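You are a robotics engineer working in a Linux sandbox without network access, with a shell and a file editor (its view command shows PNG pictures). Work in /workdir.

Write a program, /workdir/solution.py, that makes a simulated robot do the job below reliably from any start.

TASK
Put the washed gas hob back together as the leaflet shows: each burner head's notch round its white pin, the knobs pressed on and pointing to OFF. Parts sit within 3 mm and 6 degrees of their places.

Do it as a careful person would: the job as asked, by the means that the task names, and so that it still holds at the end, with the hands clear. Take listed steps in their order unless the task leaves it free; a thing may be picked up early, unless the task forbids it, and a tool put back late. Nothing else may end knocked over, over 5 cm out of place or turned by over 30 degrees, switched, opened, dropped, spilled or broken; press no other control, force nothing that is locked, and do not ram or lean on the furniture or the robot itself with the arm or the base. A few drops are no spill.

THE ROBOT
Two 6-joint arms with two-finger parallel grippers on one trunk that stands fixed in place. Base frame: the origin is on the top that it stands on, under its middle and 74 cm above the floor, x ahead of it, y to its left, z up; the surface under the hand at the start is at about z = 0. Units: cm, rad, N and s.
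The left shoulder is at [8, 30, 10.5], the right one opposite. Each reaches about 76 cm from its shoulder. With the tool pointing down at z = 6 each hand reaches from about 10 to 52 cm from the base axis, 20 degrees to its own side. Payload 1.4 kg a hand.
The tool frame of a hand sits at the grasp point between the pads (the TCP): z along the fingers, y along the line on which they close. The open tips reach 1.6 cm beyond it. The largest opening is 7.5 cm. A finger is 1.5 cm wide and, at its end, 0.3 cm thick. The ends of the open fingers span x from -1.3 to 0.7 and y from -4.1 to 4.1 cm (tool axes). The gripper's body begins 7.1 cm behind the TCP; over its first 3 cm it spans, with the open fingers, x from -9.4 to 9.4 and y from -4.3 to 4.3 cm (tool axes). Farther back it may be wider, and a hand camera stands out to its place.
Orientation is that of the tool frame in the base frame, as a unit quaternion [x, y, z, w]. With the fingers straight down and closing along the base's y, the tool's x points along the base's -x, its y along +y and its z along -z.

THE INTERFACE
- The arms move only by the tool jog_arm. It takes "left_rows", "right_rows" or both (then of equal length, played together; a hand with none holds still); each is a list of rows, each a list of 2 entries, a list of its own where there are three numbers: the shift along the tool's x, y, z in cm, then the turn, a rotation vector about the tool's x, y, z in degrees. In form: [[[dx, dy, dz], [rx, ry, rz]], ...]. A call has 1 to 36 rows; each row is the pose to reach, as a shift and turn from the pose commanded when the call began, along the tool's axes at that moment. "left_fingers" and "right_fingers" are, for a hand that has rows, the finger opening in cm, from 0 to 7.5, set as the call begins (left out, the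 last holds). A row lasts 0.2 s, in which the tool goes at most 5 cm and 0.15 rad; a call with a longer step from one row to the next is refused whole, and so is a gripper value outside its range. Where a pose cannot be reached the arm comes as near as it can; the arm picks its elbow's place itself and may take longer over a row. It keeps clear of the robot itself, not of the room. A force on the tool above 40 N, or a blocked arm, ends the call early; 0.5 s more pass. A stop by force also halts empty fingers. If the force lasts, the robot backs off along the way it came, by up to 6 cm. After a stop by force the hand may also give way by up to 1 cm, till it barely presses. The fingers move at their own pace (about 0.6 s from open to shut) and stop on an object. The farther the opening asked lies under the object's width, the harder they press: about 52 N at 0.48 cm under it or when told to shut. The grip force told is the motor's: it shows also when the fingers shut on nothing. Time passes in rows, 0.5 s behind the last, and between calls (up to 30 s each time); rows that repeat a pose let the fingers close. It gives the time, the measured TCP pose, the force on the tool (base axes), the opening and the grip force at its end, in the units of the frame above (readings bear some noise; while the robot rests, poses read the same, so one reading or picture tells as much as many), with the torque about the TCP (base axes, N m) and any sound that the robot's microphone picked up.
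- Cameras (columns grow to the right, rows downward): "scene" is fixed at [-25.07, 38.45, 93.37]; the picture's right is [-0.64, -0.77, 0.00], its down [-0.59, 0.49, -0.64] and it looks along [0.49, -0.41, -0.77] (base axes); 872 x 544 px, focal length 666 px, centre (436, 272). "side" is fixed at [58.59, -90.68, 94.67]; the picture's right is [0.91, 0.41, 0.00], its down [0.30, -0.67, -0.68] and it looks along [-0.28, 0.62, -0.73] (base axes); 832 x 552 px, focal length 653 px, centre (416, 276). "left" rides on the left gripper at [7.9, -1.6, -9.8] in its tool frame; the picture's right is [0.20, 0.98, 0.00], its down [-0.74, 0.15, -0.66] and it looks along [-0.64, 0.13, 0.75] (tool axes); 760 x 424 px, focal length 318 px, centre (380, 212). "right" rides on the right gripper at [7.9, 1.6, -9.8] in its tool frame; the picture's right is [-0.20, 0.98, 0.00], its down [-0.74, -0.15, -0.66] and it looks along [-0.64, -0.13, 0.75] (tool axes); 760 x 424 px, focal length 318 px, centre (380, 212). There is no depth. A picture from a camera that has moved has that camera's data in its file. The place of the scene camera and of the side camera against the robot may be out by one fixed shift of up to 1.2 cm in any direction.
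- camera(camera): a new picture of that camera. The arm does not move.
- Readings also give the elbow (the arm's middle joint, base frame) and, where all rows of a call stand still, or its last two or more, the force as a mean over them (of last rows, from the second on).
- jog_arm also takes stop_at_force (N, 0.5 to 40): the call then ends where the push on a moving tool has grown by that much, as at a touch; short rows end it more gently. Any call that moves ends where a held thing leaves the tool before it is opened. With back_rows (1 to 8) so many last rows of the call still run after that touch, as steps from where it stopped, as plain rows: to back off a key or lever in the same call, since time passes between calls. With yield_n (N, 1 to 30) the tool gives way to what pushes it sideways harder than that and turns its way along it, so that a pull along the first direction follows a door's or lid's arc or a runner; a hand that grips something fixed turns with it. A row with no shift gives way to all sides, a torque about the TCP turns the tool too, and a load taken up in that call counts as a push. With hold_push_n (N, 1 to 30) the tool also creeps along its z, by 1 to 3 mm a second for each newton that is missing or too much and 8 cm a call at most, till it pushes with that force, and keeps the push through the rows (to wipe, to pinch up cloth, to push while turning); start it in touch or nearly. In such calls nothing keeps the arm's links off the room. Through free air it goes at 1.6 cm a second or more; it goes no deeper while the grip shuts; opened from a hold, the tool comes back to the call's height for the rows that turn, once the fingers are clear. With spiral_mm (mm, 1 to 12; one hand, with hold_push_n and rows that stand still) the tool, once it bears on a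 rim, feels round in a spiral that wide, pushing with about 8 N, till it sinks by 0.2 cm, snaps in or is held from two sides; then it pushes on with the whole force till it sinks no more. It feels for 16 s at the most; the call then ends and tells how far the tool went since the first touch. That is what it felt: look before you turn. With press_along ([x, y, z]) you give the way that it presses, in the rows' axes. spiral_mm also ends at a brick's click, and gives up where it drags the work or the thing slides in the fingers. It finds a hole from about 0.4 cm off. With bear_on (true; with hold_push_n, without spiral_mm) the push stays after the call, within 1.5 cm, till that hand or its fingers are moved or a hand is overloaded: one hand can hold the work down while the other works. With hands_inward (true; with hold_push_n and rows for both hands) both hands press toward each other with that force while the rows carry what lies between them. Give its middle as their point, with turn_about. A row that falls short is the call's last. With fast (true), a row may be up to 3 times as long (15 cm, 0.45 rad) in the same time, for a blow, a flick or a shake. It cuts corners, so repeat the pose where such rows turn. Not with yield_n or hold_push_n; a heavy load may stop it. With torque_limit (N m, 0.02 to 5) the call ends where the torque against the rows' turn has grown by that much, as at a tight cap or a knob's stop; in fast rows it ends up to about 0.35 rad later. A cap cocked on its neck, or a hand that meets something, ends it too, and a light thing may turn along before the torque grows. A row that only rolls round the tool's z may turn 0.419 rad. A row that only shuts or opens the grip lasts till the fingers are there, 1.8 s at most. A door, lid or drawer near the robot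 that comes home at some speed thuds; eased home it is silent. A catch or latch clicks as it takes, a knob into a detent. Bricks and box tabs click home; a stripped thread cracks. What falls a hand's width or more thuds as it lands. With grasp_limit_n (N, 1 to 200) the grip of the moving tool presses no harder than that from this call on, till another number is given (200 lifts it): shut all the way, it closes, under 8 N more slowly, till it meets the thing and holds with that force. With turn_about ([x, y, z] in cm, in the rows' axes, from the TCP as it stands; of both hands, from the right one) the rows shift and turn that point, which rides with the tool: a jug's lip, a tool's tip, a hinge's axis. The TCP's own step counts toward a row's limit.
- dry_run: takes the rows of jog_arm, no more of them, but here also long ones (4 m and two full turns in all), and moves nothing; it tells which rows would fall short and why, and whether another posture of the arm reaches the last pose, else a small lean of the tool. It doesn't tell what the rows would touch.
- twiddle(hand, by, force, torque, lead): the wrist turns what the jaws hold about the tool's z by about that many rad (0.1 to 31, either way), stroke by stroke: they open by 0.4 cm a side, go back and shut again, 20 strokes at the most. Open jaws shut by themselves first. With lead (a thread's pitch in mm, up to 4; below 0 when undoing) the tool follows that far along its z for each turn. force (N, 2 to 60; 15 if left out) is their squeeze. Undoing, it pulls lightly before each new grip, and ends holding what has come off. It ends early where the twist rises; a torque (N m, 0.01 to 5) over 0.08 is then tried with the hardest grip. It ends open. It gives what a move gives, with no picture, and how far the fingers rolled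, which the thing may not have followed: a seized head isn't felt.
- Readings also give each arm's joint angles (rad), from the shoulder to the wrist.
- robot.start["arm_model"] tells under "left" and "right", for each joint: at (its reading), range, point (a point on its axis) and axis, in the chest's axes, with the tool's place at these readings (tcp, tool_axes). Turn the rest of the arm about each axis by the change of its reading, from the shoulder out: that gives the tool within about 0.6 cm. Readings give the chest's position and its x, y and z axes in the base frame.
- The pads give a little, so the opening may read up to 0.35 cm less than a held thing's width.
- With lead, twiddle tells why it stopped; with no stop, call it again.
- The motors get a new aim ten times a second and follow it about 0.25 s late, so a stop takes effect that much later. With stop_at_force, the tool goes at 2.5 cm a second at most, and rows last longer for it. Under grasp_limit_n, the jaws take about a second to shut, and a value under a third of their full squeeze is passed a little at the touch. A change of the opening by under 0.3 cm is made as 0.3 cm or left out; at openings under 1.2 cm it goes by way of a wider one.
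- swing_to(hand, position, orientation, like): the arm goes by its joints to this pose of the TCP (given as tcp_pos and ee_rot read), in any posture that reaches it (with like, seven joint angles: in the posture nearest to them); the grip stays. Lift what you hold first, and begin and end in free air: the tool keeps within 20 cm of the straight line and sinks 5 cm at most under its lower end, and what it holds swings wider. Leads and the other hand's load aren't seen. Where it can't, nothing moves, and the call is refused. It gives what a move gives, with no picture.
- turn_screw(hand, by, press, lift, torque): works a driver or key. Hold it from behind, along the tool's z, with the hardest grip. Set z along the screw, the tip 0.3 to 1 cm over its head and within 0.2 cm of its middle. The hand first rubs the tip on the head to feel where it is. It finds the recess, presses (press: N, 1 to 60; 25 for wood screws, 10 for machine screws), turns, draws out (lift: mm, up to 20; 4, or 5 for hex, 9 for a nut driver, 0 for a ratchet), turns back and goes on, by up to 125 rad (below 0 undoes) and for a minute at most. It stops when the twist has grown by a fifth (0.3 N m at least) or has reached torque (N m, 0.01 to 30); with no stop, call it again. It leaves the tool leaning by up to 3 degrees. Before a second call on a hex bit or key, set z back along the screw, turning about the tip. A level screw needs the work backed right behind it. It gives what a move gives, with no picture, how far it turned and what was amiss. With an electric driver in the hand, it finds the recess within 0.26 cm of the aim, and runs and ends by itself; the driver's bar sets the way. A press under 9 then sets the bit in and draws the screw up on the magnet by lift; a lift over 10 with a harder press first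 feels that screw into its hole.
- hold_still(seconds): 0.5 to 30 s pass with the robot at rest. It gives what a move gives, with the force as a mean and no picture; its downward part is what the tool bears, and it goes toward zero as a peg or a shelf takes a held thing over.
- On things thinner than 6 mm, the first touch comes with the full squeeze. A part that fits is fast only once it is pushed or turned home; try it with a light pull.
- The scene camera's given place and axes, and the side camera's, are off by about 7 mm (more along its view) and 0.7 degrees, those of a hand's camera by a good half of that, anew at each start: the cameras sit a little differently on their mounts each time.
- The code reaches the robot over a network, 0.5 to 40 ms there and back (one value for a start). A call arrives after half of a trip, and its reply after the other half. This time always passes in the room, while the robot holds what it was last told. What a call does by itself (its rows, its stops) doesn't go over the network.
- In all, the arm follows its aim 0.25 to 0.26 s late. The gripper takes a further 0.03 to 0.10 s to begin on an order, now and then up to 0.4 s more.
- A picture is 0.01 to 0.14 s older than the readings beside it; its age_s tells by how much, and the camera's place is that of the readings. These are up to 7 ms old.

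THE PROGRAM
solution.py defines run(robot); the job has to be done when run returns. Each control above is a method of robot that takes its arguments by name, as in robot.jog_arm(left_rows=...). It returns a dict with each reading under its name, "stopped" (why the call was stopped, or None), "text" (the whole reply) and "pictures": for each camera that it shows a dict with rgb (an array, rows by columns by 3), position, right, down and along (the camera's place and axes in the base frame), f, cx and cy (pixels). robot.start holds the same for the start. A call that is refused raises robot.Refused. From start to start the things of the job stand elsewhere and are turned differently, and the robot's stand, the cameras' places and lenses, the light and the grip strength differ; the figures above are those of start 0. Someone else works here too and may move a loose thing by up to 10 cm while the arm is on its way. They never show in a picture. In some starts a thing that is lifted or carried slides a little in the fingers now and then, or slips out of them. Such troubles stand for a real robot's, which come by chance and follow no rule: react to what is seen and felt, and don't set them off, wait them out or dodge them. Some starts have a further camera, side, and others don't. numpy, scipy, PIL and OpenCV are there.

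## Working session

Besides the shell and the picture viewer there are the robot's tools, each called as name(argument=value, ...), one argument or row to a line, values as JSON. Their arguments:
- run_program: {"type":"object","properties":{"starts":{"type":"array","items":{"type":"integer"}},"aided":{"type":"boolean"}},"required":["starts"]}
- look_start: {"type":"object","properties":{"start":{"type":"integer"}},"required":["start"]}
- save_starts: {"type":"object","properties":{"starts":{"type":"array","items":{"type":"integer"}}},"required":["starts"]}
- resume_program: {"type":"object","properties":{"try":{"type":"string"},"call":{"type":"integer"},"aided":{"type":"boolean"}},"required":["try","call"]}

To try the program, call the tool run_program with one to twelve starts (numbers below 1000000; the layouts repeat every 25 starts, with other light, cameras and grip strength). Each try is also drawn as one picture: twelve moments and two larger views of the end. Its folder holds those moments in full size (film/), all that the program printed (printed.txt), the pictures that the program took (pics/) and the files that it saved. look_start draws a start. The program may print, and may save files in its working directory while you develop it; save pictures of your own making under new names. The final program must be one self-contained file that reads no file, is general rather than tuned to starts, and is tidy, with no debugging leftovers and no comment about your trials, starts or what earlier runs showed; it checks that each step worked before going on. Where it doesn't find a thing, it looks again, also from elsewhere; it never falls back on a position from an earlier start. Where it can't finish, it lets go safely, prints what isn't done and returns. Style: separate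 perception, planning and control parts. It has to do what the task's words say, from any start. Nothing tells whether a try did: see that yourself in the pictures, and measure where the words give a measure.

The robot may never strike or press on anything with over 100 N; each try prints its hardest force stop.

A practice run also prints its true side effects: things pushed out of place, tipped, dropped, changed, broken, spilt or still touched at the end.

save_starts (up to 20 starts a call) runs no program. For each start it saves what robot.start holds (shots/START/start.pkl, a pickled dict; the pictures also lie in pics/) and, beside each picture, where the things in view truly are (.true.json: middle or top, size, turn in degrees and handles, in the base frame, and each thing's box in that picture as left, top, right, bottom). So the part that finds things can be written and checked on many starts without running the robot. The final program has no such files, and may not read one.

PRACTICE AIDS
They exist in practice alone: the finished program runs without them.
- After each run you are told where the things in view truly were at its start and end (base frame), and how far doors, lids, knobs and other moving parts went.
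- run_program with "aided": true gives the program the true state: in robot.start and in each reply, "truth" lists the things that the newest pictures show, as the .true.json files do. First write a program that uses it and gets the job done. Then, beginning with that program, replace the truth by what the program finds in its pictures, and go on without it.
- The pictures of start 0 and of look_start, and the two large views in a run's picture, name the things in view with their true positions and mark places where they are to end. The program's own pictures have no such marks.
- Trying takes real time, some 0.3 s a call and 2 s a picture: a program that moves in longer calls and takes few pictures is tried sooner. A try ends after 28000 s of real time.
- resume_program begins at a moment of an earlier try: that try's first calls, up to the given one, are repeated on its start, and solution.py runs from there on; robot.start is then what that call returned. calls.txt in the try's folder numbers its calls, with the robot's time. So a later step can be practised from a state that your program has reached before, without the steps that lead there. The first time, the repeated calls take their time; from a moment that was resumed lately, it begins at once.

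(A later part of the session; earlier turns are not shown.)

```bash
cd /workdir/dev; grep -E "p(5[89]|6[0-7]) " /workdir/runs/025_start32/trace.txt | grep -v "hob sc\|engage\|PRINT\|measure" | cut -c1-190 | tail -22; echo; grep -E "p(11[89]|12[0-4]) " /workdir/runs/025_start32/trace.txt | grep -v "hob sc\|engage\|PRINT\|measure" | cut -c1-190; echo;  grep -E "p(7[4-9]|8[0-9]) " /workdir/runs/025_start37/trace.txt | grep -v "hob sc\|engage\|PRINT\|measure" | cut -c1-190
```

```text
[426 c197 p58 t348]   inspect (-0.01 -0.03 0.04 | -0.0 -1.6 -0.0)
[426 c197 p58 t348] CONFIRMED the large burner cap (-0.00 -0.01 0.00 | -0.0 -0.0 -0.0)
[435 c198 p59 t348]   head turn 1.6 [('l', -89.0), ('s', -90.0)]
[435 c198 p59 t348] === serve the small burner cap rss 267 cpu 96
[440 c203 p60 t359]   watch small burner cap sc 0.61 n 89 sur 0.3 dbt 3.08 (24.08 57.57 0.00 | -0.0 -0.1 -0.0) in tool (-0.61 -0.56 17.09 |
[443 c205 p62 t359] MISHAP in fetch there is no way to bring the small burner cap to its place
[443 c205 p62 t359] RECOVER left None w 7.5 at [19.03 50.29 14.63]
[443 c206 p62 t362] === serve the small burner cap rss 274 cpu 97
[446 c209 p63 t363] comb scene psu(31,-72)0.84 kkn(24,-33)0.76 kkn(6,15)0.82 psu(33,22)0.85 sca(24,61)0.70
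[449 c210 p64 t363] comb side psu(31,-72)0.84 kkn(24,-33)0.76 kkn(6,15)0.82 psu(33,22)0.85 sca(24,61)0.70
[453 c213 p65 t368]     hob None
[460 c213 p65 t368] comb left psu(31,-72)0.84 kkn(24,-33)0.76 kkn(6,15)0.82 psu(33,22)0.85
[460 c213 p65 t368] MISHAP in watch the small burner cap isn't where it was
[460 c213 p65 t368] RECOVER left None w 7.5 at [18.97 50.51 14.77]
[461 c214 p65 t373] === serve the small burner cap rss 308 cpu 103
[466 c217 p66 t378]     hob None
[470 c217 p66 t378] comb left psu(31,-72)0.84 kkn(24,-33)0.76 kkn(6,15)0.82 psu(33,22)0.85
[474 c220 p67 t381] comb left psu(31,-72)0.84 kkn(24,-33)0.76 kkn(6,15)0.82 psu(33,22)0.85 sca(23,-4)0.87

[986 c390 p118 t738]   watch knob sc 0.67 n 77 sur 0.7 dbt 0.15 (24.37 -33.35 -0.04 | -0.1 -0.2 74.4) in tool (0.58 -0.04 3.52 | -
[989 c394 p119 t741]   held vs plan (0.13 0.03 0.00 | 0.9 -0.6 0.6) width 1.1
[989 c394 p119 t741] insert the right knob
[1000 c397 p120 t746]   gauge (-0.43 0.13 2.64 | 0.6 0.4 0.5) lag [-0.34  0.06 -0.29] w 1.1
[1012 c400 p121 t754]   gauge (0.08 0.07 1.43 | -0.2 -0.1 -0.2) lag [ 0.02  0.07 -0.01] w 1.1
[1012 c400 p121 t754]   bear down 2
[1027 c403 p122 t765]   gauge (0.08 0.02 0.08 | -0.2 -1.6 -0.3) lag [0.03 0.02 0.21] w 1.08
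[1027 c403 p122 t765]   press 19 [-0.    0.05  0.08  0.14  0.02  0.01]
[1032 c403 p122 t772] SHORT row 10 (row 10: the arm would meet the robot's body; short by 0.3 cm and 0.017 rad)
[1032 c403 p122 t772] SOUND heard: snap
[1032 c404 p122 t772] MISHAP in play the right arm falls short
[1032 c404 p122 t772] RECOVER right knob w 1.08 at [ 28.56 -31.53   8.27]
[1034 c405 p122 t774] SOUND heard: pop
[1036 c408 p124 t774] put down 181 [[ 23. -57.]]

[443 c248 p74 t413]   held vs plan (0.10 -0.01 0.03 | 0.2 -0.1 0.1) width 4.41
[443 c248 p74 t413] insert the small burner cap
[445 c250 p74 t415] RECOVER right small burner cap w 0.0 at [31.1  -3.56 13.39]
[456 c253 p75 t417] comb right kkn(40,-46)0.71 kkn(22,-36)0.68 psu(44,-67)0.88 psu(37,27)0.82 sca(28,0)0.55 sca*(38,-9)0.69
[456 c253 p75 t417] === serve the small burner cap rss 338 cpu 89
[470 c256 p76 t423] comb right kkn(40,-46)0.71 kkn(22,-36)0.68 psu(44,-67)0.88 psu(37,27)0.82 sca(28,0)0.55
[470 c256 p76 t423] MISHAP in watch the small burner cap isn't where it was
[470 c256 p76 t423] RECOVER right None w 7.5 at [ 35.8  -10.64  16.29]
[470 c256 p76 t423] === serve the small burner cap rss 338 cpu 94
[487 c259 p77 t431] comb right kkn(40,-46)0.71 kkn(22,-36)0.68 psu(44,-67)0.88 psu(37,27)0.82 sca(28,0)0.55
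[497 c262 p78 t438] comb right kkn(40,-46)0.71 kkn(22,-36)0.68 psu(44,-67)0.88 psu(37,27)0.82 sca(28,0)0.55 sca*(39,-17)0.67
[516 c265 p79 t445] comb right kkn(40,-46)0.71 kkn(22,-36)0.68 psu(44,-67)0.88 psu(37,27)0.82 sca(28,0)0.55 sca*(41,-13)0.77
[516 c265 p79 t445] MISHAP in watch the small burner cap isn't where it was
[516 c265 p79 t445] RECOVER right None w 7.5 at [ 35.97 -19.79  17.64]
[516 c265 p79 t445] === serve the small burner cap rss 375 cpu 110
[533 c268 p80 t453] comb right kkn(40,-46)0.71 kkn(22,-36)0.68 psu(44,-67)0.88 psu(37,27)0.82 sca(28,0)0.55
[533 c268 p80 t453] MISHAP in watch the small burner cap isn't where it was
[533 c268 p80 t453] RECOVER right None w 7.5 at [ 38.72 -16.46  14.39]
[533 c268 p80 t453] === serve the small burner cap rss 375 cpu 116
[551 c271 p81 t462] comb right kkn(40,-46)0.71 kkn(22,-36)0.68 psu(44,-67)0.88 psu(37,27)0.82 sca(28,0)0.55
[568 c274 p82 t468] comb right kkn(40,-46)0.71 kkn(22,-36)0.68 psu(44,-67)0.88 psu(37,27)0.82 sca(28,0)0.55
[586 c277 p83 t475] comb right kkn(40,-46)0.71 kkn(22,-36)0.68 psu(44,-67)0.88 psu(37,27)0.82 sca(28,0)0.55
[603 c280 p84 t482] comb right kkn(40,-46)0.71 kkn(22,-36)0.68 psu(44,-67)0.88 psu(37,27)0.82 sca(28,0)0.59
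[607 c283 p85 t490]     hob None
[612 c283 p85 t490] comb right kkn(40,-46)0.71 kkn(22,-36)0.68 psu(44,-67)0.88 psu(37,27)0.82 sca(28,0)0.59 sca*(24,-8)0.63
[631 c286 p86 t496] comb scene kkn(40,-46)0.71 kkn(22,-36)0.68 psu(44,-67)0.88 psu(37,27)0.82 sca(28,0)0.59 sca*(24,-8)0.63 sca*(39,-14)0.36
[638 c287 p87 t496] comb side kkn(40,-46)0.71 kkn(22,-36)0.68 psu(44,-67)0.88 psu(37,27)0.82 sca*(24,-8)0.63 sca*(39,-14)0.36 sca(28,1)0.76
[643 c290 p88 t507]   watch small burner cap sc 0.92 n 95 sur 0.2 dbt 3.04 (27.88 0.66 1.30 | 179.3 -0.0 2.0) in tool (0.67 0.47 7.71 | 11
```

```bash
cd /workdir/dev; ls; wc -l p*_*.py; ls bak; ls /workdir
```

```text
an1.py
an2.py
an3.py
an4.py
bak
build.py
bundle.py
c1.py
c1b.py
c2.py
cases.pkl
d1.py
d2.py
d3.py
dbg.py
dims.pkl
dims2.pkl
dims2a.pkl
dv.py
e1.py
ed.py
ex1.py
ex2.py
ex3.py
ex4.py
f1.py
finger.pkl
g1.py
g10.py
g2.py
g3.py
g4.py
g5.py
g6.py
g7.py
g8.py
g9.py
gf.py
gm.py
h1.py
h2.py
hobs.pkl
k1.py
k2.py
k3.py
k4.py
k5.py
k6.py
k7.py
kin.py
lib.py
m1.py
m2.py
mont.py
nopath.pkl
only.py
ov.py
p1_geom.py
p2_models.py
p3_fit.py
p4_kin.py
p5_map.py
p6_scene.py
p7_plan.py
p8_control.py
p9_job.py
py
replay.py
rv.py
s1.py
s10.py
s11.py
s12.py
s13.py
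s14.py
s15.py
s16.py
s17.py
s18.py
s19.py
s2.py
s20.py
s21.py
s22.py
s23.py
s24.py
s25.py
s26.py
s27.py
s28.py
s29.py
s3.py
s30.py
s31.py
s32.py
s33.py
s34.py
s35.py
s36.py
s37.py
s38.py
s39.py
s4.py
s40.py
s41.py
s42.py
s43.py
s44.py
s45.py
s5.py
s6.py
s7.py
s8.py
s9.py
sc.pkl
sc.py
sc2.py
skew.py
sm
snap.py
t1.py
tl2.py
topple.py
tr
v1.py
w1.py
x1.py
x2.py
x3.py
   236 p1_geom.py
   195 p2_models.py
   221 p3_fit.py
   158 p4_kin.py
   338 p5_map.py
   317 p6_scene.py
   461 p7_plan.py
   174 p8_control.py
   508 p9_job.py
  2608 total
p1_geom.py
p2_models.py
p3_fit.py
p4_kin.py
p5_map.py
p6_scene.py
p7_before_detour.py
p7_plan.py
p8_control.py
v1
v2
v3
v4
v5
v6
v7
dev
pics
runs
shots
solution.py
start0
tl.py
```

```bash
cd /workdir/dev; cat p9_job.py
```

```text
# ======================================================================================
# The job
# ======================================================================================


class Job:
    """Finds the hob, then fetches and seats the parts in the leaflet's order."""

    ATTEMPTS = 28
    SURE = 0.66

    def __init__(self, robot):
        self.robot, self.scene = robot, Scene()
        for side in ("left", "right"):
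            self.scene.add_hand(Hand(robot, side))
        self.hands = list(self.scene.hands.values())
        self.fixed = [name for name in robot.start["pictures"] if name not in self.scene.hands]
        self.open_seats = [seat for step in STEPS for seat in step]
        self.busy, self.acquainted, self.failed = None, [], []
        self.taken_from, self.lifted_to = None, None
        self.ground, self.covered, self.lost, self.lost_at = None, None, None, None

    # ---- Looking and moving

    def look(self, name):
        hand = self.scene.hands.get(name)
        return self.scene.view(name, hand.picture() if hand else self.robot.camera(camera=name)["pictures"][name])

    def reach(self, hand, posture, fingers=None):
        """Takes an arm to a posture, round all that is in the way. False if there is no such way."""
        if fingers and fingers < hand.opening - 1:
            hand.grip(fingers)
        path = planner_for(self.scene, hand, max(hand.opening, fingers or 0)).path(hand.commanded(), posture)
        if path is None or not hand.can_follow(path):
            return False
        hand.bias /= 2
        hand.follow(path, 0.65 if hand.load else 0.92, fingers)
        return True

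    def move(self, hand, posture, fingers=None):
        if not self.reach(hand, posture, fingers):
            raise Mishap(f"the {hand.side} arm finds no free way")

    def rise(self, hand, height):
        """Lifts the tool straight up, by less if the arm doesn't reach so high."""
        arm = self.scene.arm(hand)
        for share in (1, 0.7, 0.4):
            goal = shifted(arm.tool(hand.q), share * height * UP)
            q, stretch = arm.solve(goal)
            if stretch > 0.1 and arm.room(q) > 0:
                return hand.follow(hand.line(arm, [goal], 1.5), 0.35)

    def park(self, hand):
        if norm(hand.q - parked(hand)) > 0.1:
            self.move(hand, parked(hand))

    def engage(self, hand):
        """Makes a hand the one in use. The first time, it learns its arm's errors from looks at the hob."""
        for other in self.hands:
            if other is not hand:
                self.park(other)
        self.busy = hand
        if hand not in self.acquainted:
            self.acquainted.append(hand)
            postures, cameras = outlooks(self.scene, hand)
            corners = [(x, y, 0) for x in np.linspace(-11, 11, 4) for y in np.linspace(-17, 17, 5)]
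            worth = prospect(cameras, apply(self.scene.hob.pose, corners)).mean(1)
            for roll in (-0.8, 0.8, 0):
                if self.reach(hand, postures[np.argmax(worth - 0.3 * np.abs(postures[:, 5] - roll))], 7.5):
                    self.scene.sight_hob(self.look(hand.side))

    # ---- Finding things

    def prepare(self):
        """Draws the arms in, finds how the hands' cameras sit, and finds the hob and the parts."""
        for hand in self.hands:
            hand.follow([np.r_[hand.q[0], parked(hand)[1:]]])
            views = []
            for opening in (3.0, 7.5):
                hand.grip(opening)
                views.append(self.look(hand.side))
            mount = fit_mount(views)
            hand.mount = hand.mount if mount is None else mount
        for azimuth in (0, 40, -40):
            for hand in self.hands if azimuth else ():
                hand.follow([np.r_[rad(azimuth), parked(hand)[1:]]])
            for name in self.fixed + list(self.scene.hands):
                if not self.scene.hob:
                    self.scene.find_hob(self.look(name))
            if self.scene.hob:
                break
        else:
            raise Mishap("the hob is nowhere to be seen")
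        grid = np.array(list(itertools.product(np.arange(TABLE_FRONT + 1, 33, 3.0), np.arange(-63, 64, 3.0), [1 - HOB_TOP])))
        on_hob = np.all(np.abs(grid[:, :2]) < HOB_HALF, axis=1)
        self.ground = apply(self.scene.hob.pose, grid + np.outer(on_hob, HOB_TOP * UP))
        self.ground = self.ground[on_hob | self.scene.on_table(self.ground)]
        self.covered = 1.0 * (self.ground[:, 2] > HOB_TOP)
        self.overview()
        self.survey(self.missing, 8)

    def missing(self):
        """The kinds of which fewer parts have been found than are still needed."""
        return [kind for kind in KINDS
                if len(self.scene.parts(kind, self.SURE)) < sum(seat.kind is kind for seat in self.open_seats)]

    def comb(self, view):
        """Searches a view for the parts that are missing, and notes how much of the table it shows."""
        scene = self.scene
        scene.sight_hob(view)
        scene.search(view, self.missing())
        if self.lost in self.missing():
            scene.search_astray(view, self.lost, self.lost_at)
        scene.keep(view)
        points = apply(inv(scene.camera(view)), self.ground)
        shown = view.in_sight(points, scene.hiding(view)) * np.minimum(1, view.f / norm(points) / 10.5)
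        self.covered = np.maximum(self.covered, shown)

    def glance(self):
        """Takes fresh views of the table, to tell where it is bare by now."""
        for name in self.fixed:
            self.scene.keep(self.look(name))

    def overview(self):
        for hand in self.hands:
            self.park(hand)
        for name in self.fixed:
            self.comb(self.look(name))

    def survey(self, needed, looks):
        """Looks over the table with the hands' cameras for as long as `needed`, first where least has been seen."""
        if not needed():
            return
        near, spread = (self.scene.hob.pose[:3, 3], 50) if self.lost is None else (self.lost_at, 16)
        weights = 0.03 + np.exp(-np.square(norm(self.ground - near) / spread))
        options = {hand: outlooks(self.scene, hand) for hand in self.hands}
        worth = {hand: prospect(cameras, self.ground) for hand, (_, cameras) in options.items()}
        for _ in range(looks):
            gains = {hand: np.maximum(worth[hand] - self.covered, 0) @ weights * (1.5 if hand is self.busy else 1)
                     for hand in self.hands}
            hand = max(gains, key=lambda each: gains[each].max())
            postures, best = options[hand][0], gains[hand].argmax()
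            worth[hand][norm(postures - postures[best]) < 0.5] = 0
            self.engage(hand)
            if self.reach(hand, postures[best], 7.5):
                self.comb(self.look(hand.side))
            if not needed():
                return

    def lose(self, kind, at, fallen=True):
        """A part has fallen or isn't where it was: the table and the hob round there have to be looked over again."""
        self.lost, self.lost_at = kind, at * (1, 1, 0)
        self.scene.fallen |= {kind} if fallen else set()
        self.covered[norm(self.ground - self.lost_at) < 25] = 0

    def watch(self, hand, part):
        """Takes a close look at a part."""
        view = self.look(hand.side)
        sighting = self.scene.sight_part(view, part)
        if sighting is None:
            if part.examined or self.lost is not part.kind:
                self.lose(part.kind, part.pose[:3, 3], fallen=False)
            self.scene.dismiss(part)
            self.comb(view)
            raise Mishap(f"the {part.kind.name} isn't where it was")
        return sighting

    def locate(self, kind):
        """A part of this kind whose place and turn are known from close by."""
        scene = self.scene
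        if self.lost is kind:
            self.survey(lambda: kind in self.missing(), 5)
        if not scene.parts(kind, self.SURE):
            self.covered[:] = 0
            self.overview()
            self.survey(lambda: not scene.parts(kind, self.SURE), 10)
        if not scene.parts(kind):
            raise Mishap(f"no {kind.name} is to be seen")
        part = scene.parts(kind)[0]
        for hand, posture in () if part.examined else close_looks(scene, part, self.busy)[:30:5]:
            self.engage(hand)
            if self.reach(hand, posture, 7.5):
                self.watch(hand, part)
            if part.examined:
                break
        if not part.examined:
            scene.dismiss(part)
            raise Mishap(f"what looked like a {kind.name} is out of reach")
        for other in [other for other in scene.loose if other.doubtful]:
            scene.remove(other)
        return part

    # ---- Handling parts

    def hover(self, grasp):
        """Brings the open fingers to above a part. Till the part is in its place, this hold counts as tried in vain."""
        hand, hold = grasp.hand, grasp.hold
        self.engage(hand)
        self.failed.append((hand, grasp.origin @ hold.tool))
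        self.move(hand, self.scene.arm(hand).solve(grasp.origin @ pose(PICK_RISE * hold.away) @ hold.tool)[0], hold.opening)

    def grab(self, grasp, name, period, find):
        """Lowers the fingers round a part and shuts them. Before each move, `find` looks for its pose; the last is returned."""
        hand, hold = grasp.hand, grasp.hold
        for level in (1.8 if hold.opening - hold.width < 1.5 else 0, 0, 0, 0):
            seen = find()
            at = like(period, seen, grasp.origin)
            moved = twist(inv(grasp.origin) @ at)
            if norm(moved[:3]) > 2 or norm(moved[3:]) > rad(15):
                raise Mishap(f"{name} has moved")
            arm, goal, away = self.scene.arm(hand), at @ hold.tool, at[:3, :3] @ hold.away
            off = (arm.tool(hand.q) - goal)[:3, 3]
            if norm(off) < 0.2:
                break
            with contextlib.suppress(Shortfall):
                hand.glide(arm, *(shifted(goal, height * away) for height in (max(off @ away, level), level)))
        if norm((arm.tool(hand.q) - goal)[:3, 3]) > 0.65:
            raise Mishap(f"the fingers don't get round {name}")
        hand.hold = hold
        hand.grip(0)
        if not max(0.12, hold.width - 0.6) < hand.opening < hold.width + 0.45:
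            hand.grip(hold.opening)
            raise Mishap(f"the fingers didn't shut on {name}")
        return seen

    def pick(self, grasp, part):
        """Takes up a part and sees that it is held."""
        hand, kind = grasp.hand, part.kind
        self.hover(grasp)
        seen = self.grab(grasp, f"the {kind.name}", 0 if part.toppled else kind.period, lambda: self.watch(hand, part).pose)
        at = like(kind.period, seen, grasp.origin)
        self.scene.remove(part)
        self.taken_from = flat(*at[:2, 3], 0, yaw_of(at))
        hand.load, hand.held = kind, inv(self.scene.arm(hand).tool(hand.q)) @ at @ grasp.hold.swing
        self.lifted_to = self.scene.arm(hand).solve(shifted(self.scene.arm(hand).tool(hand.q), PICK_RISE * UP))[0]
        hand.play(hand.commanded()[None])
        self.rise(hand, PICK_RISE)
        self.check_load(hand, self.look(hand.side))
        self.failed.append((hand, grasp.goal @ grasp.hold.tool))

    def check_load(self, hand, view):
        """Sees how the part sits in the fingers now."""
        held = self.scene.sight_load(view) if hand.is_holding() else None
        if held is None:
            raise Mishap(f"the {hand.load.name} isn't seen in the fingers")
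        hand.held = held

    def sight_hob(self, view):
        sighting = self.scene.sight_hob(view)
        if sighting is None:
            raise Mishap("the hob doesn't show well")
        return sighting

    def gauge(self, hand, place):
        """Looks at the hob and the held part. Gives the tool's pose that has the part at `place`, and how far off it is."""
        view = self.look(hand.side)
        hob = self.sight_hob(view)
        self.check_load(hand, view)
        return hob.pose @ place @ inv(hand.held), twist(inv(hob.seen @ place) @ inv(hand.mount) @ hand.held)

    def bring(self, hand, frames, rise):
        """Carries the held part to above that one of these poses which suits the hand best, and returns it."""
        tools = frames @ inv(hand.held)
        raised = poses(tools[:, :3, 3] + rise * UP, tools[:, :3, :3])
        planner = Planner(self.scene.arm(hand), obstacles(self.scene, hand), hand.opening + 1)
        costs = planner.rate(tools, -0.2) + planner.rate(raised, -0.2)
        for i in np.argsort(costs)[:9]:
            if np.isfinite(costs[i]) and self.reach(hand, planner.arm.solve(raised[i])[0]):
                return frames[i]
        raise Mishap(f"the {hand.load.name} can't be put there as it is held")

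    def line_up(self, hand, place, level, within):
        """Brings the held part to `level` over its place on the hob. Returns the tool's pose that will seat it."""
        for count in range(5):
            goal, off = self.gauge(hand, place)
            if norm(off[:2]) < within + 0.03 * count and off[2] < level + 0.4 and norm(off[3:]) < rad(2):
                break
            hand.glide(self.scene.arm(hand), shifted(goal, max(off[2], level) * UP), shifted(goal, level * UP))
        return goal

    def insert(self, hand, seat):
        """Works the held part into its seat and sees that it went in. If not, it tries from another side."""
        scene, tried = self.scene, np.zeros(8)
        place = inv(scene.hob.pose) @ self.bring(hand, scene.hob.pose @ seat.pose @ symmetries(seat.kind), seat.high)
        for attempt in range(4):
            straight = not seat.cant and attempt < 2
            goal = self.line_up(hand, place, seat.low, 0.1 if straight else 0.17)
            ways = goal @ hand.held @ np.array([seat.way_in(a) for a in rad(range(0, 360, 45))]) @ inv(hand.held)
            costs = Planner(scene.arm(hand), obstacles(scene, hand), hand.opening).rate(ways[:, 1], -0.5) + tried
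            tried += np.roll([2, 1, 0, 0, 0, 0, 0, 1], costs.argmin())
            way = ways[costs.argmin()]
            if straight or np.isinf(costs.min()):
                way = [shifted(goal, seat.low * UP), way[-1]]
            hand.bear_down(scene.arm(hand), way, (goal @ hand.held)[2, 3] + seat.rim)
            off = self.gauge(hand, place)[1]
            if off[2] < seat.entered and seat.kind is SUPPORT:
                off = self.centre(hand, place, off)
            if off[2] < seat.entered and seat.fits(from_twist(off * (1, 1, 0, 0, 0, 1))):
                return place
            self.rise(hand, seat.low - off[2])
        raise Mishap(f"{seat.name} doesn't go in")

    def centre(self, hand, place, off):
        """Shifts a part that has play in its seat to the middle of it, allowing for how it slides as it is set down."""
        allowance = -0.4 * off[:3] * (1, 1, 0)
        for count in range(4):
            if norm(off[:2]) < 0.1 + 0.02 * count:
                break
            goal = self.line_up(hand, place @ pose(allowance), 0.45, 0.08)
            hand.bear_down(self.scene.arm(hand), [shifted(goal, -0.1 * UP)], (goal @ hand.held)[2, 3])
            off = self.gauge(hand, place)[1]
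            allowance = np.clip(allowance - 0.6 * off[:3] * (1, 1, 0), -0.2, 0.2)
        return off

    def press_home(self, hand, seat, place):
        """Presses a knob on, harder each time, till it snaps home and stays there under a light pull."""
        for force in (19, 25, 31):
            if "snap" in hand.press(force) or force > 30:
                if "pop" not in hand.press(-4) and self.gauge(hand, place)[1][2] < 0.2:
                    return
        raise Mishap(f"{seat.name} doesn't go home")

    def release(self, hand):
        """Lets go of a part that rests on something, and rises clear of it."""
        kind, hand.load, hand.bias = hand.load, None, np.zeros(6)
        hand.shake(hand.q[None])
        hand.grip(hand.hold.opening)
        self.rise(hand, PICK_RISE)
        return kind

    def put_down(self, hand, frames):
        """Sets the held part on the table, at one of these poses."""
        spot = self.bring(hand, frames, PICK_RISE)
        self.check_load(hand, self.look(hand.side))
        hand.bear_down(self.scene.arm(hand), [shifted(spot, -0.2 * UP) @ inv(hand.held)], spot[2, 3])
        self.scene.add(self.release(hand), spot)

    def set_upright(self, part):
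        """Takes up a toppled part, turns it as far upright as the hand can, and lets it go just over the table."""
        self.glance()
        grasp = min((plan_righting(self.scene, part, hand, self.failed) for hand in self.hands), key=lambda each: each.cost)
        if np.isinf(grasp.cost):
            part.defer()
            raise Mishap(f"there is no way to set the {part.kind.name} upright")
        hand, tool = grasp.hand, grasp.goal @ grasp.hold.tool
        self.pick(grasp, part)
        self.bring(hand, (tool @ hand.held)[None], PICK_RISE)
        hand.glide(self.scene.arm(hand), tool)
        hand.grip(grasp.hold.opening)
        self.lose(self.release(hand), grasp.goal[:3, 3])
        self.comb(self.look(hand.side))

    def inspect(self, hand, seat, place):
        """Where on the hob the part lies that is to be at `place`; None if this look doesn't tell."""
        scene, view = self.scene, self.look(hand.side)
        hob = scene.sight_hob(view, [(seat.kind.shape, inv(scene.camera(view)) @ scene.hob.pose @ place)])
        if hob is None:
            return None
        sighting = measure_seated(view, seat.kind, hob.seen @ place, scene.hiding(view))
        return inv(hob.seen) @ sighting.seen if sighting.score > 0.4 else None

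    def confirm(self, hand, seat, place):
        """Sees whether the part that was let go sits right. If it doesn't, it counts as loose again."""
        scene = self.scene
        found = self.inspect(hand, seat, place)
        if found is None or not seat.fits(inv(place) @ found):
            part = scene.add(seat.kind, scene.hob.pose @ (place if found is None else found), astray=True)
            posture = next((posture for each, posture in close_looks(scene, part, hand) if each is hand), None)
            if posture is not None and self.reach(hand, posture, 7.5):
                scene.remove(part)
                found = self.inspect(hand, seat, place)
                part = scene.add(seat.kind, scene.hob.pose @ (place if found is None else found), astray=True)
            if found is None or not seat.fits(inv(place) @ found):
                raise Mishap(f"{seat.name} doesn't sit right")
            scene.remove(part)
        scene.placed.append((seat.kind.shape, place @ seat.settled(inv(place) @ found)))
        self.open_seats.remove(seat)
        self.failed.clear()
        self.lost = self.lost if self.lost in self.missing() else None

    def true_up(self, seat):
        """True if a head under its cap is seen to point the right way. If it doesn't, both are turned back together."""
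        scene = self.scene
        yaw = scene.sight_turn(self.look(self.busy.side), seat.kind, seat.pose)
        if yaw is not None and abs(yaw) < rad(3.2):
            return True
        grasp = plan_twist(scene, seat, self.busy, self.failed)
        if np.isinf(grasp.cost):
            raise Mishap(f"{seat.name} is out of reach")
        self.hover(grasp)
        if yaw is not None:
            hand = grasp.hand
            at = self.grab(grasp, seat.name, 0, lambda: self.sight_hob(self.look(hand.side)).pose @ seat.pose)
            arm = scene.arm(hand)
            try:
                hand.glide(arm, at @ flat(0, 0, 0, -yaw) @ inv(at) @ arm.tool(hand.q))
            finally:
                self.release(hand)
        return False

    def serve(self, step):
        """True if the seats of a step are all filled. If they aren't, one part is brought a stage nearer to one."""
        seats = [seat for seat in step if seat in self.open_seats]
        if seats:
            self.fetch(self.locate(seats[0].kind), seats)
        return not seats

    def fetch(self, part, seats):
        """Seats a part, or else sets it upright or takes it to where it can be held better."""
        if part.toppled:
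            return self.set_upright(part)
        if seats[0].under and seats[0].fits(like(0, inv(self.scene.hob.pose @ seats[0].pose) @ part.pose, np.eye(4))):
            self.scene.remove(part)
            return self.confirm(self.busy, seats[0], seats[0].pose)
        grasp, seat = plan_direct(self.scene, part, seats, self.busy, self.failed)
        if grasp.cost > 7:
            self.glance()
            for relay, cost in plan_relays(self.scene, part, seats, self.failed):
                if cost + 3 < grasp.cost:
                    self.pick(relay, part)
                    return self.put_down(relay.hand, relay.goal @ symmetries(part.kind))
        if np.isinf(grasp.cost):
            part.defer()
            raise Mishap(f"there is no way to bring the {part.kind.name} to its place")
        self.pick(grasp, part)
        place = self.insert(grasp.hand, seat)
        if seat.kind is KNOB:
            self.press_home(grasp.hand, seat, place)
        self.release(grasp.hand)
        self.confirm(grasp.hand, seat, place)

    # ---- When things go wrong

    def recover(self, hand):
        """Lifts the hand clear. What it still holds is laid on the table, and what it has dropped is looked for."""
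        scene, tool = self.scene, self.scene.arm(hand).tool(hand.q)
        dropped = hand.load and not hand.is_holding()
        if dropped:
            self.lose(hand.load, (tool @ hand.held)[:3, 3])
            hand.load = None
        if planner_for(scene, hand).clearances(hand.q[None])[0] < 3:
            self.rise(hand, 6 if hand.load else PICK_RISE)
        if dropped:
            hand.grip(7.5)
            self.comb(self.look(hand.side))
        if hand.load:
            self.glance()
            spots = itertools.islice(free_spots(scene, hand.load, [hand], tool[:3, 3]), 10)
            frames = [flat(*spot[:2], 0, rad(yaw)) for spot in spots for yaw in range(0, 360, 20)]
            self.put_down(hand, np.array(frames + [self.taken_from]))

    def let_go(self, hand):
        """Takes the held part back, if there is a way, then lowers it onto whatever is under it and lets it go."""
        with contextlib.suppress(Mishap):
            self.reach(hand, self.lifted_to)
        planner = planner_for(self.scene, hand)
        tools = np.array([shifted(planner.arm.tool(hand.q), -depth * UP) for depth in np.arange(0, 40, 0.3)])
        goal = tools[np.argmin(planner.clearances(planner.arm.solve(tools)[0])[0] > 0.3)]
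        with contextlib.suppress(Mishap):
            hand.follow(hand.line(planner.arm, [goal], 1.5), 0.3)
        at = (planner.arm.tool(hand.q) @ hand.held)[:3, 3]
        self.lose(self.release(hand), at)

    def persist(self, attempts, action, subject):
        """Repeats an action till it says that it is through; False if it never does. Mishaps make it try other ways."""
        for _ in range(attempts):
            try:
                if action(subject):
                    return True
            except Mishap as mishap:
                print(f"Trying again: {mishap}.")
                self.free_hand()
        return False

    def work(self):
        """Goes through the leaflet's steps in their order."""
        self.prepare()
        for step in STEPS:
            if not self.persist(self.ATTEMPTS, self.serve, step):
                raise Mishap(f"a {step[0].kind.name} can't be put in its place")
            if step[0].under and not self.persist(7, self.true_up, step[0].under):
                print(f"Not done: {step[0].under.name} isn't seen to point the right way.")

    def free_hand(self):
        """Leaves the hand in use empty and clear of things."""
        for remedy in (self.recover, self.recover, self.let_go, self.let_go) if self.busy else ():
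            with contextlib.suppress(Mishap):
                if remedy == self.recover or self.busy.load:
                    remedy(self.busy)
                return

    def finish(self):
        """Draws both arms back, and says what isn't done."""
        self.free_hand()
        for hand in self.hands if self.scene.hob else ():
            with contextlib.suppress(Mishap):
                self.park(hand)
        for seat in self.open_seats:
            print(f"Not done: {seat.name} isn't in its place.")


def run(robot):
    job = Job(robot)
    try:
        job.work()
    except (Mishap, robot.Refused, ArithmeticError, LookupError, ValueError) as trouble:
        print(f"Giving up: {trouble}.")
    job.finish()
```

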